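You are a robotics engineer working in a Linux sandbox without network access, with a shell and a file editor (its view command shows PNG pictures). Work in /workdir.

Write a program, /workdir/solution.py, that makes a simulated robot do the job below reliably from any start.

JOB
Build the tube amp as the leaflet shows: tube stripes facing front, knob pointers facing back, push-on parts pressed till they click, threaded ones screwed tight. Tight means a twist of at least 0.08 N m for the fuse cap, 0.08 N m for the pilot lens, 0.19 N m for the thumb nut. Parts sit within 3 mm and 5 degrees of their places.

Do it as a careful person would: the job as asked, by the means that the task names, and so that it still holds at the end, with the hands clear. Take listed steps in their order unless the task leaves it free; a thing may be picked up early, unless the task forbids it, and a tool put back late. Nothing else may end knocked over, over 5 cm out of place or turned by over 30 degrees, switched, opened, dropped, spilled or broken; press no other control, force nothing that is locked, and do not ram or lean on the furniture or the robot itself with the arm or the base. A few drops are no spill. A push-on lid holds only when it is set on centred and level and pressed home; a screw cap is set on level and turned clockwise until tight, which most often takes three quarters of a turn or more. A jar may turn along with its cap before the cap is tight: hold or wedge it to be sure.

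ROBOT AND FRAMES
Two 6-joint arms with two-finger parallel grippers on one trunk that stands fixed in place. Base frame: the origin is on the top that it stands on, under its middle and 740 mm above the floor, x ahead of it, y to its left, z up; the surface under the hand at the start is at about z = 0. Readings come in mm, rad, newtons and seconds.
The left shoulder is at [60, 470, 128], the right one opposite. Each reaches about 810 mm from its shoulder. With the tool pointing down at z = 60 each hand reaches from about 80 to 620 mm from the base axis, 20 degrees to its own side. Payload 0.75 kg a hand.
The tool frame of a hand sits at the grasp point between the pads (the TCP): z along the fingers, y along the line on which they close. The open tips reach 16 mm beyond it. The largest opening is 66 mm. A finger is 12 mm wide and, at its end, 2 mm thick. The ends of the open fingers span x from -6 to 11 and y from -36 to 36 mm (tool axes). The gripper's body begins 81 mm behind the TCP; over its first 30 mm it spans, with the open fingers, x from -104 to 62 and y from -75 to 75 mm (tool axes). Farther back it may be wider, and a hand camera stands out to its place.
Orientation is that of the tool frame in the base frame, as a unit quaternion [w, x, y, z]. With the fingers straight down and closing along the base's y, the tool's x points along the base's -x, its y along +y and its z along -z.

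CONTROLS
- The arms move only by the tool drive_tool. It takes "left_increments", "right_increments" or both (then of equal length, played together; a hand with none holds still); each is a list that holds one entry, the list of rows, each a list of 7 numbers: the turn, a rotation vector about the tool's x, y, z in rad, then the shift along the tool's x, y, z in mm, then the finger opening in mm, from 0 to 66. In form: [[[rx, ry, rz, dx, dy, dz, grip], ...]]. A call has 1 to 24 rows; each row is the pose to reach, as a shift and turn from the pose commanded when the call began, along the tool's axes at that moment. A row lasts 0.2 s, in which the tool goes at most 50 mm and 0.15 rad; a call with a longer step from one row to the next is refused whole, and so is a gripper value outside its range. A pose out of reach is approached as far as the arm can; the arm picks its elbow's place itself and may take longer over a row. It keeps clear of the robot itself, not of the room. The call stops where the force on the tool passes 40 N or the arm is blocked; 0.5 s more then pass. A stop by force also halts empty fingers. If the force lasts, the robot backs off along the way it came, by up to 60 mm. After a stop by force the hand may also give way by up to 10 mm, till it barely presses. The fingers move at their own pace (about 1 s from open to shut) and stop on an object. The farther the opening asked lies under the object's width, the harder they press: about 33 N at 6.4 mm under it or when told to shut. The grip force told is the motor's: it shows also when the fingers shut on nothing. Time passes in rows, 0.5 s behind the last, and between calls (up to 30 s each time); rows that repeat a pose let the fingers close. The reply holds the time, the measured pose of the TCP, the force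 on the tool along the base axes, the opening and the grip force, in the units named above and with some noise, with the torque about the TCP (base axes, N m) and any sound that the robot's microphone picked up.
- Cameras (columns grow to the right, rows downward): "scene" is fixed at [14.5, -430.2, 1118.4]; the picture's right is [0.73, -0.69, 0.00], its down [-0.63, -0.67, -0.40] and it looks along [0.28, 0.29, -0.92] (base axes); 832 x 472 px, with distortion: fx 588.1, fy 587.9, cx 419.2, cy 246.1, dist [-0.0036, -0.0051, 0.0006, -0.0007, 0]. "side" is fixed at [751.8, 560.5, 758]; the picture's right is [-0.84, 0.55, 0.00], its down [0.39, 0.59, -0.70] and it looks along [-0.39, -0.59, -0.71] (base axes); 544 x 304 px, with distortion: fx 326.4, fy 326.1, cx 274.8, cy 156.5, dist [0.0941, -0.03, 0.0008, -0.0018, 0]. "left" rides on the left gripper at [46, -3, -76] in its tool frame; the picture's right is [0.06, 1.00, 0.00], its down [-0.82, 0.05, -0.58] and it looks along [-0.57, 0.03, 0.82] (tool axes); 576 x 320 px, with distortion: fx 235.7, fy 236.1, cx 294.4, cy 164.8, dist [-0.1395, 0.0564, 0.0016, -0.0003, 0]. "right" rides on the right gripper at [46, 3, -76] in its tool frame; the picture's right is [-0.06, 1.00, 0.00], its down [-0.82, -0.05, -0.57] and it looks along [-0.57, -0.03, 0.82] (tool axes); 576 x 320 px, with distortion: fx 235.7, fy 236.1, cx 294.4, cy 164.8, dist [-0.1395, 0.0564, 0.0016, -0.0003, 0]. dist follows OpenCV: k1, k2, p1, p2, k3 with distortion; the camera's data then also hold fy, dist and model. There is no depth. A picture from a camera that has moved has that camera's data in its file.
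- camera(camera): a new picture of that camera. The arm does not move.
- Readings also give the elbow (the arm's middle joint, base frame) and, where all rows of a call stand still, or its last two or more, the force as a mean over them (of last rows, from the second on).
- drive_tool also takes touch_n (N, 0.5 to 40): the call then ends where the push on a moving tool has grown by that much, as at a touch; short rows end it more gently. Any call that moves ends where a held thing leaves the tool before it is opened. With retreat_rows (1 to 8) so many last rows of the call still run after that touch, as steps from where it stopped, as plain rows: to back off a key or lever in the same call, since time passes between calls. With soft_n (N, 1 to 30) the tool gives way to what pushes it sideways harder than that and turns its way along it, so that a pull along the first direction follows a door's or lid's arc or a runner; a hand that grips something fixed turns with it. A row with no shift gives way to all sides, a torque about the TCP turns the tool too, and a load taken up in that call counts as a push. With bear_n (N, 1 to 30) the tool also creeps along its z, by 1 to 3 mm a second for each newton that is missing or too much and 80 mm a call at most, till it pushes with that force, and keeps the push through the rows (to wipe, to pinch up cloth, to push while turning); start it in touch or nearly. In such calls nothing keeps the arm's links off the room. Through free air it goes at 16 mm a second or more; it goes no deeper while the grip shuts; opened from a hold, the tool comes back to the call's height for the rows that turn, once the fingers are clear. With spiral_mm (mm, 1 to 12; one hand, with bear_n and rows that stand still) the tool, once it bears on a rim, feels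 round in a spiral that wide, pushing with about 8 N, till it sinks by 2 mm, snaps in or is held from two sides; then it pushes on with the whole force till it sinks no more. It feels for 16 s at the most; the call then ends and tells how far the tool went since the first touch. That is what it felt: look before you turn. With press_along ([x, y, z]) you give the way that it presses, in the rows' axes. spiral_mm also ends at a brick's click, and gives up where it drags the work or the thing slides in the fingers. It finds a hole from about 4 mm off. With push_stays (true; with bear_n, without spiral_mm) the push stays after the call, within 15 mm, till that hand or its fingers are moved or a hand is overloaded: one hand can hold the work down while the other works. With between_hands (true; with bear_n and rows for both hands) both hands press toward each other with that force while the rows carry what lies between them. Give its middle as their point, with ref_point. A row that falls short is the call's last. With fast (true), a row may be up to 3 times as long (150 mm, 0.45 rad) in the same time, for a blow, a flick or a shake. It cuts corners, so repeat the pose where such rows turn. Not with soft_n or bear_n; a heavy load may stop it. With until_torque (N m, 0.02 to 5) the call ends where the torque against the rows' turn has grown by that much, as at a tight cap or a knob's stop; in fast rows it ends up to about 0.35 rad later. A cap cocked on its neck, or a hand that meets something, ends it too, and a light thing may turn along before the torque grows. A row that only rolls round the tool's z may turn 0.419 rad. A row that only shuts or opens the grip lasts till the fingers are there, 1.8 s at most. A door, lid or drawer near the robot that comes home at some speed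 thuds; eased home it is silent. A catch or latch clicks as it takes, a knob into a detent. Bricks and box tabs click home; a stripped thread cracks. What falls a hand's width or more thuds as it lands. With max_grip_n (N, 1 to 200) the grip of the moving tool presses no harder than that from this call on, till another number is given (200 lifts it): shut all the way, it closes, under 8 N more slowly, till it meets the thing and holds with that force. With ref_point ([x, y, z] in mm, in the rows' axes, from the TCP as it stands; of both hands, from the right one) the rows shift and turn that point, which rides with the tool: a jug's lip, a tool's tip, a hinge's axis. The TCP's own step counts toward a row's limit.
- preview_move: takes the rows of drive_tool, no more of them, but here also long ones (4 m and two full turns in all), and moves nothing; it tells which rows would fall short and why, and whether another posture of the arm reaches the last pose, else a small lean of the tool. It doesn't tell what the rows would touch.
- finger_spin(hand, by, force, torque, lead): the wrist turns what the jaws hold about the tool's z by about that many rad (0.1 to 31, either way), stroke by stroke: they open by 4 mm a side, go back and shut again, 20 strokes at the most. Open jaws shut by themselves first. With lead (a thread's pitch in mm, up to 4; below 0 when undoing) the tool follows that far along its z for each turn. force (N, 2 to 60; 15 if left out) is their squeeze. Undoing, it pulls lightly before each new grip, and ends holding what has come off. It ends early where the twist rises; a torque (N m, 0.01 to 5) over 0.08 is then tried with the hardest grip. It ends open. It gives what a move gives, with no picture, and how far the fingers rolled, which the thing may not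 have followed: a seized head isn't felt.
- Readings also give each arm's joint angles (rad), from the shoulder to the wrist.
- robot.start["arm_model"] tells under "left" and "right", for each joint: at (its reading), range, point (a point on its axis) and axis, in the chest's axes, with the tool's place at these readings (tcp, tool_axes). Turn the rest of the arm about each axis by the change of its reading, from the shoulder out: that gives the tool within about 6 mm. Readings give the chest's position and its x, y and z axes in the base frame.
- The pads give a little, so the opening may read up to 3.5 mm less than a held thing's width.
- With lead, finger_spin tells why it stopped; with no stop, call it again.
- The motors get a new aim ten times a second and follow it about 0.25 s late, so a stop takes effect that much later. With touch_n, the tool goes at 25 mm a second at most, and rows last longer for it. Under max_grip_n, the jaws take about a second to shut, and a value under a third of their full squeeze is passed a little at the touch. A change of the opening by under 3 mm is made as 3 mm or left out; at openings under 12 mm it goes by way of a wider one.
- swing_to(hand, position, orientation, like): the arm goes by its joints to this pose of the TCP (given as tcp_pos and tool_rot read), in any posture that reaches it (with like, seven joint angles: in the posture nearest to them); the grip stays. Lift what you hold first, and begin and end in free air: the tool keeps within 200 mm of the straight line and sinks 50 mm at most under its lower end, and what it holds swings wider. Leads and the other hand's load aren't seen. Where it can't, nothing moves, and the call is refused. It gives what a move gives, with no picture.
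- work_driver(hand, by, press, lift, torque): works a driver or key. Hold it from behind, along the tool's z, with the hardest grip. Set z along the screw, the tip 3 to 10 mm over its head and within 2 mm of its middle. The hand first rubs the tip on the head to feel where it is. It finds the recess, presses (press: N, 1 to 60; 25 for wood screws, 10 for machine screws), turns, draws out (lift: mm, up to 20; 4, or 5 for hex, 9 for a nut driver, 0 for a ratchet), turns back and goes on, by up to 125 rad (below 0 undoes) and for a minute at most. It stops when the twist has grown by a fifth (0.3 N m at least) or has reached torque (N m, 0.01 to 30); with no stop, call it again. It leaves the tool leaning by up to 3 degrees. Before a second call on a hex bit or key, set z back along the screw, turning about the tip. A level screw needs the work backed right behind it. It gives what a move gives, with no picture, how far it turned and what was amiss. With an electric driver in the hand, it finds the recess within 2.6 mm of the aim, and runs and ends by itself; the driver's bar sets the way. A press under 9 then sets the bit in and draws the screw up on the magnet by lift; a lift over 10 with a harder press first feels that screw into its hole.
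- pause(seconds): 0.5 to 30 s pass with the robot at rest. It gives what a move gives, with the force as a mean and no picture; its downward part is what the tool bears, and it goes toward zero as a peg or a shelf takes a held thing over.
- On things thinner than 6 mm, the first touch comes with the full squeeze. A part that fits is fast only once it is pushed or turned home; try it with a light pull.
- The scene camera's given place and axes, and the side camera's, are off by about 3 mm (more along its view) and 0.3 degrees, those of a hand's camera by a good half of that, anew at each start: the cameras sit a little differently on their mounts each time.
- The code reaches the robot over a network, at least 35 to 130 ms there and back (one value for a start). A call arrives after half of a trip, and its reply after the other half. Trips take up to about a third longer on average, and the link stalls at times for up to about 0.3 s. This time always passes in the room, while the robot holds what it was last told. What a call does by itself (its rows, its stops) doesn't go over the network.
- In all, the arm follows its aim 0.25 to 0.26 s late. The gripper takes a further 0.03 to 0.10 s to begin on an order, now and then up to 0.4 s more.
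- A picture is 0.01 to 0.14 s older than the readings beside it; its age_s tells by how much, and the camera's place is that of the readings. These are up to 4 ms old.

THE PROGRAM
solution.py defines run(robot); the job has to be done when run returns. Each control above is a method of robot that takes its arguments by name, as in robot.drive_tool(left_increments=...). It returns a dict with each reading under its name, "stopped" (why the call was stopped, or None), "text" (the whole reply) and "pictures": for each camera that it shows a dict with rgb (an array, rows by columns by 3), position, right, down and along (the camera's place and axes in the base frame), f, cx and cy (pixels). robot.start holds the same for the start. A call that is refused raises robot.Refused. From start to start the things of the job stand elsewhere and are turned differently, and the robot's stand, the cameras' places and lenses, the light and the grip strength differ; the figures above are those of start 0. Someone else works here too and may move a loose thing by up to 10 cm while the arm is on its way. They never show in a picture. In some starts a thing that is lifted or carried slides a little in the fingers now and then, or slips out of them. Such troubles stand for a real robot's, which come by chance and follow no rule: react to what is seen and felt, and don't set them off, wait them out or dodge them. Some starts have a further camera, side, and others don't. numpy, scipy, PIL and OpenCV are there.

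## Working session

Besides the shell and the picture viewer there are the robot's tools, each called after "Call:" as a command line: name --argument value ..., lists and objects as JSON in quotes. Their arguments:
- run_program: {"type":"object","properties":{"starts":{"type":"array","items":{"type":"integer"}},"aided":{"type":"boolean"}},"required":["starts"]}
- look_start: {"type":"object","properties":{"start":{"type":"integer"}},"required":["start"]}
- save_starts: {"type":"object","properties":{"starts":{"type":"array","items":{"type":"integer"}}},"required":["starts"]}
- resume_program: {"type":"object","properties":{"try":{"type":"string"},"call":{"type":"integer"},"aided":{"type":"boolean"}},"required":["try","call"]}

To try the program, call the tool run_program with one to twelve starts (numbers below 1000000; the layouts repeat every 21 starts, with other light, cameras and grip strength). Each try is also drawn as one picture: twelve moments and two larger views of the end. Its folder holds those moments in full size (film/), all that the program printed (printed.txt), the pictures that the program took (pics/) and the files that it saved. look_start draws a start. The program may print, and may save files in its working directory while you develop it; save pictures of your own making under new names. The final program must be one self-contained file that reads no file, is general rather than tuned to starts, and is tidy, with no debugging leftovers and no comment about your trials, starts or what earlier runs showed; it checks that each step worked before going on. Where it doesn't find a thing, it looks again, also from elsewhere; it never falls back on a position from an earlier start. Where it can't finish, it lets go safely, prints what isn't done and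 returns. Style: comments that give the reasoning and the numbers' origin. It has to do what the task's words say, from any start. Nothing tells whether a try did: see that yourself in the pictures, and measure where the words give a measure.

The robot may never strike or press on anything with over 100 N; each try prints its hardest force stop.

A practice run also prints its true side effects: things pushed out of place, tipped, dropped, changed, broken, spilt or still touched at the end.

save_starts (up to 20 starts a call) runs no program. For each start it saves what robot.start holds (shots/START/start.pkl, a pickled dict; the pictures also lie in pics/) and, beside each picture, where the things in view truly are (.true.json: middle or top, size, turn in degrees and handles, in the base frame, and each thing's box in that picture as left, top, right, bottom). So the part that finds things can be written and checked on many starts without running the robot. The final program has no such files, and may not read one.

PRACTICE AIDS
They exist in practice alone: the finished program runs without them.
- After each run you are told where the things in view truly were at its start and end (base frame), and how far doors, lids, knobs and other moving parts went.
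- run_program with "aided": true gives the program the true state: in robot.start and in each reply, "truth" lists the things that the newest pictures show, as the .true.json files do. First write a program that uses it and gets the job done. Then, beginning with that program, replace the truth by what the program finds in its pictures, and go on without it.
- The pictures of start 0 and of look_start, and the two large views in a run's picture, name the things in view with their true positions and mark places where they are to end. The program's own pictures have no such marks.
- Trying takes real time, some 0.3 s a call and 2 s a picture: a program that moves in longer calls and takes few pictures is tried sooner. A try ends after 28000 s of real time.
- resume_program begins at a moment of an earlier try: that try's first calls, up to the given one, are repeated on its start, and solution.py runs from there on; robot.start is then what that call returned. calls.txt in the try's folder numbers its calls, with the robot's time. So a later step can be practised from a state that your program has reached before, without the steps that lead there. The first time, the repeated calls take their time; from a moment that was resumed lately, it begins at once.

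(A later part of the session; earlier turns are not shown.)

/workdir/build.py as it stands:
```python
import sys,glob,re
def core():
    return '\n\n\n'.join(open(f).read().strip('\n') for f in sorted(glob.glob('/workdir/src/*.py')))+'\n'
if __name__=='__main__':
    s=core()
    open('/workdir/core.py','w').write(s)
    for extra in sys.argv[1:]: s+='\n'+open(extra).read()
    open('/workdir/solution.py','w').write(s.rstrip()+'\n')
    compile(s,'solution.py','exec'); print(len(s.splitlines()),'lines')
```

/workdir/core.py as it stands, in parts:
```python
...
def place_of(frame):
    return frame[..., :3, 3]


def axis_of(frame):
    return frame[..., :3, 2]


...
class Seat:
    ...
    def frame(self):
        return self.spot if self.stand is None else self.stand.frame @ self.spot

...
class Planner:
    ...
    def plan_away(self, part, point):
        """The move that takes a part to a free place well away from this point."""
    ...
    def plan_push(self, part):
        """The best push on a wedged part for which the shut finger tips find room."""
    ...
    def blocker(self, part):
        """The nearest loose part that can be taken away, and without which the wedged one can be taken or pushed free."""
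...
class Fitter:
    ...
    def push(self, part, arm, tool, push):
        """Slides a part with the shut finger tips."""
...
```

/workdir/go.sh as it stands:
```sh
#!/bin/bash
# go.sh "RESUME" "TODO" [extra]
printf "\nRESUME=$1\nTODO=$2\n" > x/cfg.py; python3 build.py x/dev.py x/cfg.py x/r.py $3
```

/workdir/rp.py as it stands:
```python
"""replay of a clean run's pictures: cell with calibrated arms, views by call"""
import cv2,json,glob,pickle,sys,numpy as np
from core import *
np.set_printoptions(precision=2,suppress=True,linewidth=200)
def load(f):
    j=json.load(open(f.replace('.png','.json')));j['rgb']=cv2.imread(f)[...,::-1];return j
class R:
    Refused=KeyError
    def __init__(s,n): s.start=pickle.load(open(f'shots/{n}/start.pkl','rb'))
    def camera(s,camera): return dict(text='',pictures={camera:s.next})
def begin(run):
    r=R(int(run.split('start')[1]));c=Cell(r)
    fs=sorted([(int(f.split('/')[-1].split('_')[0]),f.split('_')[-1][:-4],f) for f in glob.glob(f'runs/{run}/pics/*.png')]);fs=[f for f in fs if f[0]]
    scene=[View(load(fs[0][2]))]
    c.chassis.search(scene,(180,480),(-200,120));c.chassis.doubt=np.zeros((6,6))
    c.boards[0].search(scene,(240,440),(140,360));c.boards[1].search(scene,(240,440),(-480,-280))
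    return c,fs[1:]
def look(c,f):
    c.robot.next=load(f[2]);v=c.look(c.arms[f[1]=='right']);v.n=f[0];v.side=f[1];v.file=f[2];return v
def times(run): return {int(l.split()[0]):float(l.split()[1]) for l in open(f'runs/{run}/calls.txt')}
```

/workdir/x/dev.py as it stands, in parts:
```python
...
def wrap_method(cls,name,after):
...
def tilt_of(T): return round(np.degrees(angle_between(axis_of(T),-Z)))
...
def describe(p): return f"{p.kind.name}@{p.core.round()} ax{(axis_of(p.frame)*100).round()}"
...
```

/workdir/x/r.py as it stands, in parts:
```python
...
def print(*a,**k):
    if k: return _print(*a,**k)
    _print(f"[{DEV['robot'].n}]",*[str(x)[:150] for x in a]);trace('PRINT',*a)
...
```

```bash
cd /workdir && cat x/dev.py; cat x/r.py; ls x
```

```text
# ---- development wrapper: logs pictures, calls and state
import pickle,time,sys,os,json,traceback,builtins
np.set_printoptions(precision=1,suppress=True,linewidth=220)
def wrap(a): return (a+np.pi)%(2*np.pi)-np.pi
LOG=[];MOT=[];SNAP=[];TR=open('trace.txt','w') if __name__!='core' else sys.stdout;DEV={}
TNAMES={'tube shield':'shield','filter capacitor':'capacitor','power tube':'power tube','rectifier tube':'rectifier','small tube':'small tube','amp knob':'knob','tube guard':'guard'}
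def trace(*a): print(f"[{DEV['robot'].n}]",*a,file=TR,flush=True)
def things(r):
    t=r.get('truth');return t if isinstance(t,list) or t is None else t['things']
def extra(r):
    L=[l for l in r['text'].split('\n') if not l.startswith(('left_','right_','time','chest','truth','stops so')) and 'joints allow' not in l]
    return ' | '.join(l[:300].split('; the commanded')[0] for l in L if l.strip())
def stack(): return '>'.join(f.name for f in traceback.extract_stack() if f.filename==stack.__code__.co_filename and f.name not in('stack','call','run','wrapped','drive','follow','glide','<lambda>','run0','<module>','logged_look'))
class Logged:
    def __init__(s,robot): s.r=robot;s.start=robot.start;s.n=0;s.last=robot.start;s.truth=things(robot.start);DEV['robot']=s
    def __getattr__(s,name):
        f=getattr(s.r,name)
        if name=='Refused': return f
        def call(**kw):
            r=f(**kw);s.n+=1;s.truth=things(r) or s.truth
            if name!='camera':
                s.last=r;h='left' if 'left_increments' in kw else 'right';o={k:(np.round(v,2).tolist() if isinstance(v,list) else v) for k,v in kw.items() if 'increments' not in k}
                a=DEV['cell'].arms[h=='right'] if 'cell' in DEV else None;rows=kw.get(h+'_increments',[[]])[0]
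                q=r[h+'_tool_rot'];MOT.append(dict(n=s.n,h=h,rows=rows,o=o,name=name,r={k:r[k] for k in r if k.startswith(h) or k in('stopped','time')},tag=stack(),text=extra(r)))
                q=r[h+'_tool_rot'];R=Rotation.from_quat([*q[1:],q[0]]).as_matrix();T=a.tool_at(solve_joints(a.shoulder,pose(r[h+'_tcp_pos'],R))) if a else np.eye(4)
                if a and a.__dict__.get('errors') is not None and DEV['cell'].chassis.frame is not None: T=inv(DEV['cell'].chassis.frame)@T
                trace('   ',h[0],'>'.join(stack().split('>')[-2:]),len(rows),o or '',f"t{r['time']:.0f} p{place_of(T)} w{r[h+'_width']} F{np.array(r[h+'_ft_force'])} Tz{np.dot(r[h+'_wrist_torque'],R[:,2]):.2f}/{r[h+'_wrist_torque'][2]:.2f}",extra(r))
            return r
        return call
def state(c):
    j=DEV.get('job');S=j.seats if j else []
    return dict(call=DEV['robot'].n,arms=[{k:np.copy(getattr(a,k)) for k in('errors','doubt','friction','opening','command')} for a in c.arms],
      stands=[(s.frame,s.doubt) for s in(c.chassis,*c.boards,c.leaflet)],unseen=bool(c.unseen),mistakes=[(k.name,p) for k,p in c.mistakes],fast=[s.fast for s in S],
      parts=[dict(kind=p.kind.name,frame=p.frame,doubt=p.doubt.copy(),hold=p.hold,seat=S.index(p.seat) if p.seat else None,marked=isinstance(p.shape,Marked),sure=p.sure) for p in c.parts])
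def restore(j,st):
    c=j.cell
    for a,d in zip(c.arms,st['arms']):
        for k in('errors','doubt','friction','opening'): v=d[k];setattr(a,k,v if v.ndim else float(v))
        a.command=a.joints+a.friction-SAG
    for s,(f,d) in zip((c.chassis,*c.boards,c.leaflet),st['stands']): s.frame,s.doubt=f,d
    c.parts=[];c.unseen=[]
    for s,f in zip(j.seats,st.get('fast',[])): s.fast=f
    for d in st['parts']:
        p=Part(KINDS[d['kind']],d['frame']);p.doubt=d['doubt'];p.sure=d.get('sure',d['seat'] is not None);c.parts.append(p)
        if d['marked']: p.shape=Marked(p.kind.shape)
        if d['seat'] is not None: p.seat=j.seats[d['seat']];p.seat.part=p
    c.mistakes=[(KINDS[k],p) for k,p in st.get('mistakes',[])]
def begin(robot,resume=None):
    """resume=(try folder, call): the state saved at that call"""
    robot=Logged(robot)
    if resume:
        now=robot.start;robot.start=pickle.load(open(f"/workdir/shots/{int(resume[0].split('start')[1])%21}/start.pkl",'rb'))
        d=pickle.load(open(f'/workdir/runs/{resume[0]}/log.pkl','rb'));pics={k:dict(p,rgb=robot.start['pictures'][k]['rgb']) for k,p in d['start']['pictures'].items() if k!='side'};robot.start=dict(robot.start,**d['start']);robot.start['pictures']=pics;robot.n=resume[1]
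    j=Job(robot)
    if resume:
        r=robot.pause(seconds=0.5)
        for a in j.cell.arms: a.note(r)
        restore(j,[s for s in d['log']+d['snap'] if s['call']==resume[1]][-1]);SNAP.extend(s for s in d['snap'] if s['call']<=resume[1])
    return j
def snap(j): SNAP.append(state(j.cell));dump()
_jinit=Job.__init__
def _j(j,robot): _jinit(j,robot);DEV['job']=j
Job.__init__=_j
def where(p,s):
    f=inv(s.frame)@p.frame;return f"rel{place_of(f)} tilt{np.degrees(angle_between(axis_of(f),Z)):.1f} yaw{np.degrees(yaw_of(f)):.0f}"
def wrap_method(cls,name,after):
    f=getattr(cls,name)
    def wrapped(self,*a,**k):
        try: r=f(self,*a,**k)
        except Trouble as e: trace(name.upper(),'TROUBLE',e);raise
        try: trace(name.upper(),after(self,r,*a,**k))
        except Exception as e: trace('devbug',repr(e))
        return r
    setattr(cls,name,wrapped)
def tilt_of(T): return round(np.degrees(angle_between(axis_of(T),-Z)))
wrap_method(Cell,'inspect',lambda c,r,p:f"{'' if r else 'TROUBLE the '}{describe(p)} {truth_of(p)}")
wrap_method(Cell,'examine',lambda c,r,p,v:f"{p.kind.name} v{len(v)} {[round(100*x) for x in r]}")
wrap_method(Planner,'plan',lambda s,m,p,seat:f"{p.kind.name} {m.arm.side} cost {m.cost:.1f} tilt {tilt_of(p.frame@m.grasp)}/{tilt_of(m.seat.frame@m.spin@m.grasp)} at {apply(m.grasp,[[PAD,0,7.5]])[0]} to {'seat' if m.seat is seat else place_of(m.seat.frame)} stroke {m.stroke:.1f}")
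wrap_method(Planner,'plan_stroke',lambda s,m,p:f"{m.arm.side} cost {m.cost:.1f} tilt {tilt_of(m.grasp)} stroke {m.stroke:.1f}")
wrap_method(Fitter,'sight',lambda s,r,p,v,*a:f"{r} {getattr(p,'share',0) or 0:.2f} moved {getattr(p,'moved',0)} {where(p,p.seat) if p.seat else ''} {truth_of(p)}")
_refine=Thing.refine
def _r(t,*a,**k):
    f=t.frame;t.share=_refine(t,*a,**k);d=twist_between(f,t.frame);t.moved=np.r_[np.degrees(d[:3]),d[3:]];return t.share
Thing.refine=_r
_look=Cell.look
def logged_look(c,arm):
    v=_look(c,arm);LOG.append(dict(state(c),side=arm.side,frame=v.frame,vdoubt=v.doubt,joints=v.joints,tracked=v.tracked,width=arm.width,tool=arm.tool,tag=stack(),truth=DEV['robot'].truth))
    trace('  look',arm.side[0],'tracked' if v.tracked else '');return v
Cell.look=logged_look
_init=Cell.__init__
def _i(c,robot): _init(c,robot);DEV['cell']=c
Cell.__init__=_i
def truth_of(p,frame=None):
    c=DEV['cell'];T=DEV['robot'].truth
    if not T: return ''
    DEV['tc']=tc=([t for t in T if t['name']=='amp chassis'] or [DEV.get('tc')])[0]
    if tc is None: return ''
    g=c.chassis.frame@inv(shift(*tc['centre'][:2])@turn(Z,rad(tc['yaw']))@shift(0,1));f=inv(g)@(p.frame if frame is None else frame)
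    mid=apply(f,[[0,0,p.kind.height/2]])[0];ts=sorted([t for t in T if TNAMES.get(t['name'])==p.kind.name],key=lambda t:norm(mid-t['centre']))
    if not ts or norm(mid-ts[0]['centre'])>60: return ''
    t=ts[0];return f"TRUE-est {t['centre']-mid} tilt {t['tilt']}/{np.degrees(angle_between(axis_of(f),Z)):.0f}"+(f" yaw {np.degrees(wrap(rad(t['yaw'])-yaw_of(f))):.0f}" if p.kind.marked or not p.kind.round else '')
def describe(p): return f"{p.kind.name}@{p.core.round()} ax{(axis_of(p.frame)*100).round()}"
def dump(): pickle.dump(dict(log=LOG,mot=MOT,snap=SNAP,start={k:x if k!='pictures' else {n:{a:b for a,b in p.items() if a!='rgb'} for n,p in x.items()} for k,x in DEV['robot'].start.items()}),open('log.pkl','wb'))
def held(arm):
    p=arm.part;f=arm.tool@p.hold;return f
def rel(f,s): f=inv(s.frame)@f;return f"rel{place_of(f)} tilt{np.degrees(angle_between(axis_of(f),Z)):.1f} yaw{np.degrees(yaw_of(f)):.0f}"
wrap_method(Fitter,'set_in',lambda s,r,p,m:rel(held(m.arm),m.seat))
wrap_method(Fitter,'press',lambda s,r,a,*k:f"{r} "+(rel(held(a),a.part.seat) if a.part else ''))
wrap_method(Fitter,'stroke',lambda s,r,a,p,*k:f"{r} "+rel(held(a),p.seat))
wrap_method(Planner,'plan_push',lambda s,r,p:f"{describe(p)} {r[0].side} tilt {tilt_of(r[1])} at {place_of(r[1])} push {r[2]}")
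wrap_method(Planner,'plan_press',lambda s,r,p,o:f"{r[0].side} tilt {tilt_of(r[1])}")
wrap_method(Cell,'read_mark',lambda c,r,p:f"{r if r is None else round(np.degrees(r),1)} {where(p,p.seat)} {truth_of(p)}")
wrap_method(Part,'match',lambda p,r,v,s:f"v{len(v)} {r[0]:.2f} {r[1]:.2f}"+(' '+where(p,p.seat) if p.seat else ''))
_fill=Job.fill
def _f(j,s):
    i=j.seats.index(s);trace('SEAT',i,s.kind.name)
    try: _fill(j,s)
    except Trouble as e: trace('FILL TROUBLE',e);raise
    DONE.append(f"{i}@{DEV['robot'].n}");snap(j)
Job.fill=_f;DONE=[]
_print=print
def print(*a,**k):
    if k: return _print(*a,**k)
    _print(f"[{DEV['robot'].n}]",*[str(x)[:150] for x in a]);trace('PRINT',*a)
wrap_method(Job,'check_seated',lambda j,r,s,a:f"{r and round(r,1)} {where(s.part,s)} {truth_of(s.part)}")
wrap_method(Cell,'find_parts',lambda c,r,*a:'missing '+str([k.name for k in KINDS.values() if c.missing(k)])+' '+' '.join(describe(p) for p in r if len(r)<4 or p.kind.count==1))
def run(robot):
    j=begin(robot,RESUME);c=j.cell;t0=time.process_time();w0=time.time()
    try:
        if not RESUME: j.persist(c.get_to_know,j.empty_hands);snap(j);DONE.append(f"known@{DEV['robot'].n}")
        for i in TODO or range(19):
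            s=j.seats[i];c.ear.clicks=0;j.planner.snags=[]
            if not s.fast and not j.persist(lambda:j.fill(s),lambda:j.recover(s)) and not s.filled: raise Trouble('seat %d'%i)
            j.empty_hands();j.press_again(s)
    except Trouble as e: print('GAVE UP',e)
    except Exception as e: _print('CRASH',repr(e),[(f.name,f.lineno) for f in traceback.extract_tb(e.__traceback__)][-4:])
    try: j.withdraw()
    except Exception as e: _print('withdraw',repr(e))
    dump();_print(DONE[-1:],len(DONE),f'cpu {time.process_time()-t0:.0f} wall {time.time()-w0:.0f}');trace('DONE',*DONE)
base.py
cal.py
cfg.py
dev.py
e1.py
e2.py
e3.py
e4.py
e5.py
e6.py
exp.py
k1.py
n1.py
prev.py
probe.py
r.py
s1.py
s2.py
t130.py
```

```bash
cd /workdir && cat > t141.py <<'EOF'
from rp import *
import time
c=pickle.load(open('/tmp/c244b.pkl','rb'));P=Planner(c);sh,cap=c.parts[:2]
t=time.time();push=P.plan_push(sh);print(push.cost,time.time()-t)
o=P.blocker(sh);print(o and (o.kind.name,o.core),time.time()-t)
m=P.plan_away(o,sh.core);print(m.cost,m.arm.side,place_of(m.seat.frame),axis_of(m.seat.frame),axis_of(o.frame@m.grasp),axis_of(m.seat.frame@m.spin@m.grasp),time.time()-t)
EOF
python3 t141.py
```

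```text
inf 15.550109386444092
('capacitor', array([458. , 151. ,  13.6])) 20.908687829971313
2.0989244954828483 left [147.   -36.91  13.6 ] [-0.5   0.87  0.  ] [-0.16  0.06 -0.98] [-0. -0. -1.] 29.112085819244385
```

```bash
cd /workdir && python3 - <<'EOF'
s=open('x/dev.py').read()
s=s.replace('''f"{describe(p)} {r[0].side} tilt {tilt_of(r[1])} at {place_of(r[1])} push {r[2]}")''','''f"{describe(p)} cost {r.cost:.1f} "+(f"{r.arm.side} tilt {tilt_of(r.tool)} at {place_of(r.tool)} push {r.shift}" if r.arm else ''))
wrap_method(Planner,'blocker',lambda s,r,p:r and describe(r))
wrap_method(Planner,'plan_away',lambda s,m,p,q:f"{p.kind.name} {m.arm.side} cost {m.cost:.1f} to {place_of(m.seat.frame)}")''')
open('x/dev.py','w').write(s)
EOF
python3 build.py && rm -rf /tmp/src_050 && cp -r src /tmp/src_050 && timeout 400 python3 fake.py 119 2>&1 | tail -5; ./go.sh None None; df -h /workdir | tail -1
```

```text
2461 lines
119
   136s calls 857 rows 7144 pics 228
2610 lines
/dev/vda        252G  8.3G   73G  11% /
```

Call:
run_program --starts '[245,246,247,248,249,250,260,265]' --aided false

```text
start 245: the program ran to its end; ended at 3130 s after 1420 calls; force stops 0; side effects: none; picture: runs/051_start245/film.png
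truly, at the start (base frame, mm): amp chassis middle [356.0, -45.0, 90.0], turned -178.0 degrees; tube guard middle [340.0, -455.0, 24.0], turned 0.0 degrees; small tube middle [248.0, 308.0, 38.0], turned -97.0 degrees; tube shield middle [375.0, 292.0, 39.0], turned -97.0 degrees; small tube middle [241.0, 246.0, 38.0], turned -97.0 degrees; tube shield middle [368.0, 231.0, 39.0], turned -97.0 degrees; small tube middle [233.0, 185.0, 38.0], turned -97.0 degrees; tube shield middle [421.0, 150.0, 23.0], turned -7.0 degrees; power tube middle [304.0, 238.0, 56.0], turned -72.0 degrees; power tube middle [296.0, 177.0, 56.0], turned -132.0 degrees; rectifier tube middle [312.0, 300.0, 52.0], turned -82.0 degrees; filter capacitor middle [445.0, 285.0, 22.0], turned 124.0 degrees; filter capacitor middle [445.0, 204.0, 22.0], turned -179.0 degrees; amp knob middle [245.0, -327.0, 17.0], turned -140.0 degrees; amp knob middle [305.0, -327.0, 17.0], turned -60.0 degrees; amp knob middle [365.0, -327.0, 17.0], turned -20.0 degrees
truly, at the end (base frame, mm): amp chassis middle [356.0, -45.0, 90.0], turned -178.0 degrees; tube guard middle [355.0, -44.0, 164.0], turned 1.0 degrees; small tube middle [412.0, 17.0, 86.0], turned -48.0 degrees; tube shield middle [458.0, 19.0, 87.0], turned -69.0 degrees; small tube middle [458.0, 19.0, 86.0], turned -43.0 degrees; tube shield middle [412.0, 17.0, 87.0], turned 15.0 degrees; small tube middle [366.0, 16.0, 86.0], turned -12.0 degrees; tube shield middle [366.0, 16.0, 87.0], turned 140.0 degrees; power tube middle [356.0, -45.0, 103.0], turned -178.0 degrees; power tube middle [414.0, -43.0, 103.0], turned -178.0 degrees; rectifier tube middle [298.0, -46.0, 99.0], turned -178.0 degrees; filter capacitor middle [329.0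, -119.0, 94.0], turned 90.0 degrees; filter capacitor middle [387.0, -118.0, 94.0], turned 115.0 degrees; amp knob middle [281.0, 25.0, 68.0], turned -179.0 degrees; amp knob middle [320.0, 26.0, 68.0], turned -176.0 degrees; amp knob middle [242.0, 24.0, 68.0], turned -178.0 degrees
['18@1418'] 20 cpu 385 wall 3778

start 246: the program ran to its end; ended at 2649 s after 1262 calls; force stops 0; side effects: none; picture: runs/051_start246/film.png
truly, at the start (base frame, mm): amp chassis middle [305.0, -60.0, 90.0], turned 0.0 degrees; tube guard middle [340.0, -455.0, 24.0], turned 0.0 degrees; small tube middle [240.0, 307.0, 38.0], turned -90.0 degrees; tube shield middle [432.0, 158.0, 23.0], turned -75.0 degrees; small tube middle [240.0, 245.0, 38.0], turned -90.0 degrees; tube shield middle [368.0, 244.0, 39.0], turned -90.0 degrees; small tube middle [240.0, 183.0, 38.0], turned -90.0 degrees; tube shield middle [368.0, 182.0, 39.0], turned -90.0 degrees; power tube middle [304.0, 244.0, 56.0], turned -65.0 degrees; power tube middle [304.0, 182.0, 56.0], turned -125.0 degrees; rectifier tube middle [304.0, 306.0, 52.0], turned -75.0 degrees; filter capacitor middle [358.0, 324.0, 22.0], turned -32.0 degrees; filter capacitor middle [432.0, 213.0, 46.0], turned -90.0 degrees; amp knob middle [245.0, -327.0, 17.0], turned -140.0 degrees; amp knob middle [305.0, -327.0, 17.0], turned -60.0 degrees; amp knob middle [365.0, -327.0, 17.0], turned -20.0 degrees
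truly, at the end (base frame, mm): amp chassis middle [305.0, -60.0, 90.0], turned 0.0 degrees; tube guard middle [306.0, -61.0, 164.0], turned 180.0 degrees; small tube middle [293.0, -120.0, 86.0], turned 124.0 degrees; tube shield middle [293.0, -120.0, 87.0], turned 98.0 degrees; small tube middle [247.0, -120.0, 86.0], turned 142.0 degrees; tube shield middle [247.0, -120.0, 87.0], turned 58.0 degrees; small tube middle [201.0, -120.0, 86.0], turned -137.0 degrees; tube shield middle [201.0, -120.0, 87.0], turned 172.0 degrees; power tube middle [247.0, -60.0, 103.0], turned 1.0 degrees; power tube middle [305.0, -60.0, 103.0], turned -1.0 degrees; rectifier tube middle [363.0, -60.0, 99.0], turned -2.0 degrees; filter capacitor middle [334.0, 14.0, 94.0], turned 72.0 degrees; filter capacitor middle [276.0, 14.0, 94.0], turned 114.0 degrees; amp knob middle [339.0, -132.0, 68.0], turned 0.0 degrees; amp knob middle [417.0, -133.0, 68.0], turned 1.0 degrees; amp knob middle [378.0, -132.0, 68.0], turned -1.0 degrees
['18@1260'] 20 cpu 318 wall 3240

start 247: the program ran to its end; ended at 3453 s after 1665 calls; force stops 0; side effects: none; picture: runs/051_start247/film.png
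truly, at the start (base frame, mm): amp chassis middle [268.0, -47.0, 90.0], turned 7.0 degrees; tube guard middle [340.0, -455.0, 24.0], turned 0.0 degrees; small tube middle [244.0, 307.0, 38.0], turned -90.0 degrees; tube shield middle [368.0, 317.0, 23.0], turned -79.0 degrees; small tube middle [244.0, 245.0, 38.0], turned -90.0 degrees; tube shield middle [372.0, 245.0, 39.0], turned -90.0 degrees; small tube middle [244.0, 183.0, 38.0], turned -90.0 degrees; tube shield middle [449.0, 186.0, 23.0], turned -129.0 degrees; power tube middle [308.0, 245.0, 56.0], turned -65.0 degrees; power tube middle [308.0, 183.0, 56.0], turned -125.0 degrees; rectifier tube middle [308.0, 307.0, 52.0], turned -75.0 degrees; filter capacitor middle [463.0, 330.0, 22.0], turned -82.0 degrees; filter capacitor middle [433.0, 244.0, 22.0], turned -51.0 degrees; amp knob middle [244.0, -314.0, 17.0], turned 150.0 degrees; amp knob middle [305.0, -327.0, 17.0], turned -60.0 degrees; amp knob middle [365.0, -327.0, 17.0], turned -20.0 degrees
truly, at the end (base frame, mm): amp chassis middle [268.0, -47.0, 90.0], turned 6.0 degrees; tube guard middle [269.0, -48.0, 164.0], turned -174.0 degrees; small tube middle [262.0, -108.0, 86.0], turned 154.0 degrees; tube shield middle [217.0, -113.0, 87.0], turned -32.0 degrees; small tube middle [217.0, -113.0, 86.0], turned 149.0 degrees; tube shield middle [171.0, -118.0, 87.0], turned 37.0 degrees; small tube middle [171.0, -118.0, 86.0], turned 38.0 degrees; tube shield middle [262.0, -108.0, 87.0], turned 82.0 degrees; power tube middle [210.0, -54.0, 103.0], turned 6.0 degrees; power tube middle [268.0, -47.0, 103.0], turned 5.0 degrees; rectifier tube middle [325.0, -41.0, 99.0], turned 5.0 degrees; filter capacitor middle [230.0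, 23.0, 94.0], turned 83.0 degrees; filter capacitor middle [288.0, 30.0, 94.0], turned 126.0 degrees; amp knob middle [310.0, -115.0, 68.0], turned 7.0 degrees; amp knob middle [387.0, -106.0, 68.0], turned 7.0 degrees; amp knob middle [348.0, -110.0, 68.0], turned 7.0 degrees
[704] Trouble: the left arm can't go straight there.
[819] Trouble: the shield has levered another part out.
[1191] Trouble: the right arm was stopped on its way: stopped in row 5 (right hand): the held thing left the tool; the commanded pose is now the measured one
[1419] Trouble: the right arm was stopped on its way: stopped in row 6 (right hand): the held thing left the tool; the commanded pose is now the measured one
['18@1663'] 20 cpu 447 wall 4252

start 248: the program ran to its end; ended at 3064 s after 1476 calls; force stops 1, the hardest at 40 N; side effects: none; picture: runs/051_start248/film.png
truly, at the start (base frame, mm): amp chassis middle [382.0, -22.0, 90.0], turned -175.0 degrees; tube guard middle [340.0, -455.0, 24.0], turned 0.0 degrees; small tube middle [241.0, 313.0, 38.0], turned -92.0 degrees; tube shield middle [410.0, 161.0, 23.0], turned 0.0 degrees; small tube middle [239.0, 251.0, 38.0], turned -92.0 degrees; tube shield middle [401.0, 281.0, 23.0], turned -142.0 degrees; small tube middle [237.0, 189.0, 38.0], turned -92.0 degrees; tube shield middle [365.0, 185.0, 39.0], turned -92.0 degrees; power tube middle [303.0, 249.0, 56.0], turned -67.0 degrees; power tube middle [301.0, 187.0, 56.0], turned -127.0 degrees; rectifier tube middle [305.0, 311.0, 52.0], turned -77.0 degrees; filter capacitor middle [401.0, 480.0, 14.0], turned -79.0 degrees; filter capacitor middle [430.0, 213.0, 46.0], turned -92.0 degrees; amp knob middle [245.0, -327.0, 17.0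], turned -140.0 degrees; amp knob middle [305.0, -327.0, 17.0], turned -60.0 degrees; amp knob middle [365.0, -327.0, 17.0], turned -20.0 degrees
truly, at the end (base frame, mm): amp chassis middle [382.0, -22.0, 90.0], turned -175.0 degrees; tube guard middle [382.0, -21.0, 164.0], turned 5.0 degrees; small tube middle [435.0, 43.0, 86.0], turned -98.0 degrees; tube shield middle [389.0, 39.0, 87.0], turned 134.0 degrees; small tube middle [481.0, 47.0, 86.0], turned -41.0 degrees; tube shield middle [481.0, 47.0, 87.0], turned 103.0 degrees; small tube middle [389.0, 39.0, 86.0], turned -111.0 degrees; tube shield middle [435.0, 43.0, 87.0], turned 11.0 degrees; power tube middle [382.0, -22.0, 103.0], turned -177.0 degrees; power tube middle [440.0, -16.0, 103.0], turned -175.0 degrees; rectifier tube middle [325.0, -27.0, 99.0], turned -171.0 degrees; filter capacitor middle [360.0, -98.0, 94.0], turned -81.0 degrees; filter capacitor middle [418.0, -93.0, 94.0], turned 169.0 degrees; amp knob middle [342.0, 47.0, 68.0], turned -173.0 degrees; amp knob middle [264.0, 40.0, 68.0], turned -176.0 degrees; amp knob middle [303.0, 44.0, 68.0], turned -175.0 degrees
[491] Trouble: the knob faces the wrong way.
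['18@1474'] 20 cpu 376 wall 3698

start 249: the program ran to its end; ended at 2627 s after 1154 calls; force stops 0; side effects: none; picture: runs/051_start249/film.png
truly, at the start (base frame, mm): amp chassis middle [320.0, -77.0, 90.0], turned -90.0 degrees; tube guard middle [350.0, -460.0, 24.0], turned -3.0 degrees; small tube middle [244.0, 307.0, 38.0], turned -90.0 degrees; tube shield middle [446.0, 325.0, 23.0], turned -175.0 degrees; small tube middle [244.0, 245.0, 38.0], turned -90.0 degrees; tube shield middle [438.0, 123.0, 15.0], turned -105.0 degrees; small tube middle [244.0, 183.0, 38.0], turned -90.0 degrees; tube shield middle [386.0, 179.0, 23.0], turned -93.0 degrees; power tube middle [308.0, 245.0, 56.0], turned -65.0 degrees; power tube middle [308.0, 183.0, 56.0], turned -125.0 degrees; rectifier tube middle [308.0, 307.0, 52.0], turned -75.0 degrees; filter capacitor middle [400.0, 335.0, 22.0], turned 33.0 degrees; filter capacitor middle [365.0, 279.0, 22.0], turned 120.0 degrees; amp knob middle [261.0, -328.0, 17.0], turned -143.0 degrees; amp knob middle [321.0, -331.0, 17.0], turned -63.0 degrees; amp knob middle [381.0, -334.0, 17.0], turned -23.0 degrees
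truly, at the end (base frame, mm): amp chassis middle [320.0, -77.0, 90.0], turned -90.0 degrees; tube guard middle [321.0, -76.0, 164.0], turned 90.0 degrees; small tube middle [260.0, 27.0, 86.0], turned -118.0 degrees; tube shield middle [260.0, -65.0, 87.0], turned -161.0 degrees; small tube middle [260.0, -65.0, 86.0], turned -114.0 degrees; tube shield middle [260.0, -19.0, 87.0], turned -93.0 degrees; small tube middle [260.0, -19.0, 86.0], turned 165.0 degrees; tube shield middle [260.0, 27.0, 87.0], turned 31.0 degrees; power tube middle [320.0, -19.0, 103.0], turned -90.0 degrees; power tube middle [320.0, -77.0, 103.0], turned -91.0 degrees; rectifier tube middle [320.0, -135.0, 99.0], turned -90.0 degrees; filter capacitor middle [394.0, -106.0, 94.0], turned 85.0 degrees; filter capacitor middle [394.0, -48.0, 94.0], turned 93.0 degrees; amp knob middle [248.0, -111.0, 68.0], turned -91.0 degrees; amp knob middle [248.0, -150.0, 68.0], turned -89.0 degrees; amp knob middle [248.0, -189.0, 68.0], turned -90.0 degrees
['18@1152'] 20 cpu 346 wall 3192

start 250: the program ran to its end; ended at 2753 s after 1243 calls; force stops 0; side effects: none; picture: runs/051_start250/film.png
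truly, at the start (base frame, mm): amp chassis middle [285.0, -42.0, 90.0], turned -7.0 degrees; tube guard middle [341.0, -447.0, 24.0], turned -1.0 degrees; small tube middle [244.0, 307.0, 38.0], turned -90.0 degrees; tube shield middle [378.0, 341.0, 23.0], turned 91.0 degrees; small tube middle [244.0, 245.0, 38.0], turned -90.0 degrees; tube shield middle [443.0, 329.0, 23.0], turned -128.0 degrees; small tube middle [244.0, 183.0, 38.0], turned -90.0 degrees; tube shield middle [398.0, 147.0, 23.0], turned 55.0 degrees; power tube middle [308.0, 245.0, 56.0], turned -65.0 degrees; power tube middle [308.0, 183.0, 56.0], turned -125.0 degrees; rectifier tube middle [308.0, 307.0, 52.0], turned -75.0 degrees; filter capacitor middle [391.0, 238.0, 22.0], turned -50.0 degrees; filter capacitor middle [158.0, 359.0, 14.0], turned -4.0 degrees; amp knob middle [248.0, -318.0, 17.0], turned -141.0 degrees; amp knob middle [308.0, -319.0, 17.0], turned -61.0 degrees; amp knob middle [368.0, -320.0, 17.0], turned -21.0 degrees
truly, at the end (base frame, mm): amp chassis middle [285.0, -42.0, 90.0], turned -7.0 degrees; tube guard middle [285.0, -42.0, 164.0], turned 173.0 degrees; small tube middle [221.0, -95.0, 86.0], turned 157.0 degrees; tube shield middle [175.0, -90.0, 87.0], turned 163.0 degrees; small tube middle [267.0, -100.0, 86.0], turned 154.0 degrees; tube shield middle [221.0, -95.0, 87.0], turned 162.0 degrees; small tube middle [175.0, -90.0, 86.0], turned 0.0 degrees; tube shield middle [267.0, -100.0, 87.0], turned 79.0 degrees; power tube middle [285.0, -42.0, 103.0], turned -7.0 degrees; power tube middle [228.0, -35.0, 103.0], turned -7.0 degrees; rectifier tube middle [343.0, -49.0, 99.0], turned -6.0 degrees; filter capacitor middle [265.0,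 35.0, 94.0], turned 47.0 degrees; filter capacitor middle [323.0, 28.0, 94.0], turned -3.0 degrees; amp knob middle [388.0, -126.0, 68.0], turned -6.0 degrees; amp knob middle [311.0, -118.0, 68.0], turned -6.0 degrees; amp knob middle [350.0, -122.0, 68.0], turned -6.0 degrees
[351] Trouble: a knob is not where it seemed to be.
['18@1241'] 20 cpu 342 wall 3391

start 260: the program ran to its end; ended at 2909 s after 1285 calls; force stops 0; side effects: none; picture: runs/051_start260/film.png
truly, at the start (base frame, mm): amp chassis middle [307.0, -80.0, 90.0], turned -84.0 degrees; tube guard middle [351.0, -466.0, 24.0], turned 2.0 degrees; small tube middle [244.0, 307.0, 38.0], turned -90.0 degrees; tube shield middle [440.0, 323.0, 23.0], turned -79.0 degrees; small tube middle [244.0, 245.0, 38.0], turned -90.0 degrees; tube shield middle [379.0, 288.0, 23.0], turned -47.0 degrees; small tube middle [244.0, 183.0, 38.0], turned -90.0 degrees; tube shield middle [426.0, 161.0, 23.0], turned 75.0 degrees; power tube middle [308.0, 245.0, 56.0], turned -65.0 degrees; power tube middle [308.0, 183.0, 56.0], turned -125.0 degrees; rectifier tube middle [308.0, 307.0, 52.0], turned -75.0 degrees; filter capacitor middle [494.0, 151.0, 14.0], turned 9.0 degrees; filter capacitor middle [457.0, 236.0, 22.0], turned -95.0 degrees; amp knob middle [251.0, -342.0, 17.0], turned -138.0 degrees; amp knob middle [311.0, -339.0, 17.0], turned -58.0 degrees; amp knob middle [371.0, -337.0, 17.0], turned -18.0 degrees
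truly, at the end (base frame, mm): amp chassis middle [306.0, -80.0, 90.0], turned -84.0 degrees; tube guard middle [306.0, -81.0, 164.0], turned -84.0 degrees; small tube middle [236.0, 18.0, 86.0], turned 11.0 degrees; tube shield middle [236.0, 18.0, 87.0], turned 89.0 degrees; small tube middle [245.0, -74.0, 86.0], turned 108.0 degrees; tube shield middle [241.0, -28.0, 87.0], turned -97.0 degrees; small tube middle [241.0, -28.0, 86.0], turned -74.0 degrees; tube shield middle [245.0, -74.0, 87.0], turned -176.0 degrees; power tube middle [301.0, -22.0, 103.0], turned -86.0 degrees; power tube middle [306.0, -80.0, 103.0], turned -87.0 degrees; rectifier tube middle [312.0, -138.0, 99.0], turned -86.0 degrees; filter capacitor middle [383.0, -102.0, 94.0], turned 80.0 degrees; filter capacitor middle [377.0, -44.0, 94.0], turned 109.0 degrees; amp knob middle [238.0, -121.0, 68.0], turned -83.0 degrees; amp knob middle [246.0, -199.0, 68.0], turned -84.0 degrees; amp knob middle [242.0, -160.0, 68.0], turned -83.0 degrees
[761] Trouble: the left arm was stopped: stopped in row 4 (left hand): the held thing left the tool; the commanded pose is now the measured one.
['18@1284'] 20 cpu 401 wall 3534

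start 265: the program ran to its end; ended at 2487 s after 1003 calls; force stops 0; side effects: none; picture: runs/051_start265/film.png
truly, at the start (base frame, mm): amp chassis middle [325.0, -75.0, 90.0], turned -90.0 degrees; tube guard middle [340.0, -455.0, 24.0], turned 0.0 degrees; small tube middle [244.0, 307.0, 38.0], turned -90.0 degrees; tube shield middle [388.0, 326.0, 23.0], turned 80.0 degrees; small tube middle [244.0, 245.0, 38.0], turned -90.0 degrees; tube shield middle [372.0, 245.0, 39.0], turned -90.0 degrees; small tube middle [244.0, 183.0, 38.0], turned -90.0 degrees; tube shield middle [380.0, 139.0, 22.0], turned -123.0 degrees; power tube middle [308.0, 245.0, 56.0], turned -65.0 degrees; power tube middle [308.0, 183.0, 56.0], turned -125.0 degrees; rectifier tube middle [308.0, 307.0, 52.0], turned -75.0 degrees; filter capacitor middle [459.0, 283.0, 22.0], turned -77.0 degrees; filter capacitor middle [460.0, 150.0, 22.0], turned -18.0 degrees; amp knob middle [245.0, -327.0, 17.0], turned -140.0 degrees; amp knob middle [305.0, -327.0, 17.0], turned -60.0 degrees; amp knob middle [355.0, -338.0, 17.0], turned 104.0 degrees
truly, at the end (base frame, mm): amp chassis middle [325.0, -75.0, 90.0], turned -90.0 degrees; tube guard middle [340.0, -455.0, 24.0], turned 0.0 degrees; small tube middle [265.0, 29.0, 86.0], turned -46.0 degrees; tube shield middle [265.0, -17.0, 87.0], turned -154.0 degrees; small tube middle [265.0, -63.0, 86.0], turned -129.0 degrees; tube shield middle [265.0, 29.0, 87.0], turned 28.0 degrees; small tube middle [265.0, -17.0, 86.0], turned -133.0 degrees; tube shield middle [402.0, 129.0, 15.0], turned -83.0 degrees; power tube middle [307.0, 246.0, 56.0], turned -65.0 degrees; power tube middle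 [307.0, 185.0, 56.0], turned -125.0 degrees; rectifier tube middle [308.0, 308.0, 52.0], turned -75.0 degrees; filter capacitor middle [459.0, 284.0, 22.0], turned -77.0 degrees; filter capacitor middle [459.0, 150.0, 22.0], turned -18.0 degrees; amp knob middle [253.0, -109.0, 68.0], turned -91.0 degrees; amp knob middle [253.0, -187.0, 68.0], turned -92.0 degrees; amp knob middle [253.0, -148.0, 68.0], turned -90.0 degrees
[420] Trouble: the knob faces the wrong way.
[516] Trouble: the knob has not gone home.
[842] Trouble: the fingers find no room at the shield.
[867] Trouble: the fingers find no room at the shield.
[880] Trouble: the fingers find no room at the shield.
[894] Trouble: the fingers find no room at the shield.
[907] Trouble: the fingers find no room at the shield.
[919] Trouble: the fingers find no room at the shield.
[932] Trouble: the fingers find no room at the shield.
[945] Trouble: the fingers find no room at the shield.
[959] Trouble: the fingers find no room at the shield.
[974] Trouble: the fingers find no room at the shield.
[988] Trouble: the fingers find no room at the shield.
[1001] Trouble: the fingers find no room at the shield.
[1001] GAVE UP seat 10
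['9@793'] 11 cpu 544 wall 3047
```

```bash
cd /workdir && cat sm.sh tr.sh; awk -F'[][]' '$2>=793 && $2<=882' runs/051_start265/trace.txt | grep -v "look\|MATCH\|route\|travel" | cut -c1-220 | head -90
```

```text
#!/bin/bash
# sm.sh run pattern [width]
grep -E "$2" runs/$1/trace.txt | sed 's/ \+/ /g; s/\[ /[/g; s/stopped in row/STOP/; s/(right hand)//; s/(left hand)//; s/(the readings are from after the stop)//; s/{.bear_n[^}]*}//; s/the \(left\|right\) tool went since the first touch/went/; s/{.until_torque.: /{/; s/{.max_grip_n.: /{g/' | cut -c1-${3:-170}
#!/bin/bash
# tr.sh run from to  : trace lines between calls
awk -v a=$2 -v b=$3 '{n=substr($1,2)+0; if(n>=a&&n<=b)print}' runs/$1/trace.txt | sed 's/ \+/ /g; s/\[ /[/g; s/stopped in row/STOP/; s/(right hand)//; s/(left hand)//; s/(the readings are from after the stop)//' | cut -c1-${4:-190}
[793] SIGHT True 0.91 moved [-0.1  0.1 -6.2  0.2 -0.1 -0.4] rel[0.  0.1 1.1] tilt0.1 yaw80 
[793] CHECK_SEATED 1.1 rel[0.  0.1 1.1] tilt0.1 yaw80 
[793] SEAT 10 shield
[803] EXAMINE shield v2 [118, 13, 100]
[803] INSPECT shield@[384. 124.  11.] ax[ 99.  -5. -10.] 
[803] PLAN_PUSH shield@[384. 124.  11.] ax[ 99.  -5. -10.] cost 21.0 left tilt 19 at [425.4 124.9  32.2] push [-33.    1.8   0. ]
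[803] PLAN_PUSH shield@[384. 124.  11.] ax[ 99.  -5. -10.] cost 20.9 left tilt 12 at [344.6 128.1  30.9] push [18. -1.  0.]
[803] PLAN_PUSH shield@[384. 124.  11.] ax[ 99.  -5. -10.] cost 21.0 left tilt 20 at [425.2 125.4  30.3] push [-47.9   2.6   0. ]
[803] BLOCKER None
[808]     l push>move_to 9  t1832 p[-197.9   97.    32.9] w0.0 F[ 4.4 -1.7  6. ] Tz-0.00/-0.09 
[809]     l push>move_to 12  t1835 p[-201.5   63.8   26.7] w0.0 F[10.8 -8.  -0.8] Tz0.05/-0.14 
[810]     l push>move_to 3  t1836 p[-200.3   66.7   32.2] w0.0 F[-9.   6.5  0. ] Tz-0.03/0.08 
[811]     l push>move_to 6  t1838 p[-200.6   66.9   87.4] w0.0 F[-1.7  1.4 -6.5] Tz-0.03/0.11 
[812]     l push>set_fingers 1  t1839 p[-200.6   67.4   90.2] w39.0 F[ 5.  -3.3 -2.8] Tz-0.04/-0.04 
[819] EXAMINE shield v2 [141, 12, 100]
[819] INSPECT shield@[351. 129.  14.] ax[99. 13. -0.] 
[819] PLAN_PUSH shield@[351. 129.  14.] ax[99. 13. -0.] cost 22.5 left tilt 7 at [309.2 132.6  33.1] push [17.9  2.3  0. ]
[819] PLAN_PUSH shield@[351. 129.  14.] ax[99. 13. -0.] cost 22.2 left tilt 28 at [308.2 127.7  23.5] push [32.7  4.2  0. ]
[819] PLAN_PUSH shield@[351. 129.  14.] ax[99. 13. -0.] cost 21.6 left tilt 9 at [309.5 130.9  33.7] push [17.9  2.3  0. ]
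[819] PLAN_PUSH shield@[351. 129.  14.] ax[99. 13. -0.] cost 20.9 left tilt 51 at [300.5 128.5  21.4] push [17.9  2.3  0. ]
[819] BLOCKER None
[821]     l push>move_to 9  t1881 p[-206.8  -18.6   32.6] w0.0 F[ 0.9 -2.2  4.7] Tz-0.05/0.07 
[822]     l push>move_to 8  t1884 p[-208.5   -2.5   32.3] w0.0 F[-8.5  8.5  2.1] Tz0.02/-0.04 
[823]     l push>move_to 2  t1885 p[-208.6   -3.9   31.9] w0.0 F[ 6.  -8.1 -2.3] Tz-0.07/0.07 
[824]     l push>move_to 6  t1886 p[-209.1   -4.3   88.9] w0.0 F[-0.2  0.6 -7.7] Tz0.05/-0.07 
[825]     l push>set_fingers 1  t1888 p[-208.9   -4.2   90.4] w39.0 F[-0.9 -2.8 -4.6] Tz0.02/-0.03 
[830] EXAMINE shield v2 [145, 11, 100]
[830] INSPECT shield@[365. 129.  15.] ax[99. 14. -0.] 
[830] PLAN_PUSH shield@[365. 129.  15.] ax[99. 14. -0.] cost 20.5 left tilt 8 at [324.2 130.1  35.6] push [32.7  4.6  0. ]
[830] PLAN_PUSH shield@[365. 129.  15.] ax[99. 14. -0.] cost 24.0 left tilt 30 at [322.1 127.5  22.5] push [17.8  2.5  0. ]
[830] PLAN_PUSH shield@[365. 129.  15.] ax[99. 14. -0.] cost 21.0 left tilt 20 at [323.9 125.8  34.7] push [32.7  4.6  0. ]
[830] PLAN_PUSH shield@[365. 129.  15.] ax[99. 14. -0.] cost 23.2 left tilt 8 at [323.3 131.   32.5] push [32.7  4.6  0. ]
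[830] BLOCKER None
[833]     l push>move_to 10  t1927 p[-204.5   -3.8   34.4] w0.0 F[ 1.4 -1.8  4.6] Tz0.04/-0.06 
[834]     l push>move_to 13  t1930 p[-207.4   26.4   34.2] w0.0 F[-8.7  7.2  2.2] Tz-0.03/0.06 
[835]     l push>move_to 1  t1931 p[-209.6   25.8   32.3] w0.0 F[ 8.9 -8.9 -2. ] Tz-0.03/0.00 
[836]     l push>move_to 6  t1933 p[-211.4   25.2   90.4] w0.0 F[-0.6  1.2 -7.3] Tz-0.02/0.04 
[837]     l push>set_fingers 1  t1934 p[-211.8   26.1   91.2] w39.0 F[ 1.4 -1.1 -5. ] Tz0.00/0.00 
[842] EXAMINE shield v2 [132, 13, 100]
[842] INSPECT shield@[392. 129.  15.] ax[99. 16.  0.] 
[842] PLAN_PUSH shield@[392. 129.  15.] ax[99. 16.  0.] cost inf 
[842] PLAN_PUSH shield@[392. 129.  15.] ax[99. 16.  0.] cost inf 
[842] PLAN_PUSH shield@[392. 129.  15.] ax[99. 16.  0.] cost inf 
[842] BLOCKER None
[842] FILL TROUBLE the fingers find no room at the shield
[842] PRINT Trouble: the fingers find no room at the shield.
[845] SEAT 10 shield
[850] EXAMINE shield v2 [148, 11, 100]
[850] INSPECT shield@[392. 129.  15.] ax[99. 15.  0.] 
[850] PLAN_PUSH shield@[392. 129.  15.] ax[99. 15.  0.] cost 22.5 left tilt 16 at [349.8 126.2  31.3] push [17.8  2.6  0. ]
[850] PLAN_PUSH shield@[392. 129.  15.] ax[99. 15.  0.] cost 20.9 left tilt 19 at [350.7 125.2  32.5] push [32.7  4.8  0. ]
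[850] PLAN_PUSH shield@[392. 129.  15.] ax[99. 15.  0.] cost 25.1 left tilt 31 at [349.7 126.9  23.3] push [17.8  2.6  0. ]
[850] BLOCKER None
[853]     l push>move_to 10  t1992 p[-198.7   22.4   30.4] w0.0 F[ 0.9 -2.1  3.6] Tz0.03/-0.10 
[854]     l push>move_to 7  t1994 p[-201.6   36.7   30.6] w0.0 F[-11.1   7.5   2.2] Tz-0.01/0.08 
[855]     l push>move_to 1  t1994 p[-202.6   36.8   29.5] w0.0 F[ 7.6 -7.3 -0.7] Tz-0.02/-0.04 
[856]     l push>move_to 6  t1996 p[-203.6   36.    85.6] w0.0 F[-1.3 -0.4 -6.9] Tz-0.01/0.07 
[857]     l push>set_fingers 1  t1997 p[-203.6   36.7   86.7] w39.0 F[-0.5  0.  -6.3] Tz-0.03/0.08 
[862] EXAMINE shield v2 [129, 7, 100]
[864] EXAMINE shield v3 [131, 6, 100]
[867] EXAMINE shield v4 [133, 7, 100]
[867] INSPECT shield@[405. 130.  15.] ax[99. 14.  0.] 
[867] PLAN_PUSH shield@[405. 130.  15.] ax[99. 14.  0.] cost inf 
[867] PLAN_PUSH shield@[405. 130.  15.] ax[99. 14.  0.] cost 21.0 left tilt 17 at [360.9 127.4  29.6] push [17.8  2.4  0. ]
[867] PLAN_PUSH shield@[405. 130.  15.] ax[99. 14.  0.] cost inf 
[867] BLOCKER None
[867] FILL TROUBLE the fingers find no room at the shield
[867] PRINT Trouble: the fingers find no room at the shield.
[870] SEAT 10 shield
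[876] EXAMINE shield v2 [136, 6, 100]
[878] EXAMINE shield v3 [137, 3, 100]
[880] EXAMINE shield v4 [136, 2, 100]
[880] INSPECT shield@[405. 129.  15.] ax[99. 14.  0.] 
[880] PLAN_PUSH shield@[405. 129.  15.] ax[99. 14.  0.] cost inf 
[880] PLAN_PUSH shield@[405. 129.  15.] ax[99. 14.  0.] cost 23.1 left tilt 15 at [363.  126.8  31.4] push [17.8  2.5  0. ]
[880] PLAN_PUSH shield@[405. 129.  15.] ax[99. 14.  0.] cost inf 
[880] BLOCKER None
[880] FILL TROUBLE the fingers find no room at the shield
[880] PRINT Trouble: the fingers find no room at the shield.
```

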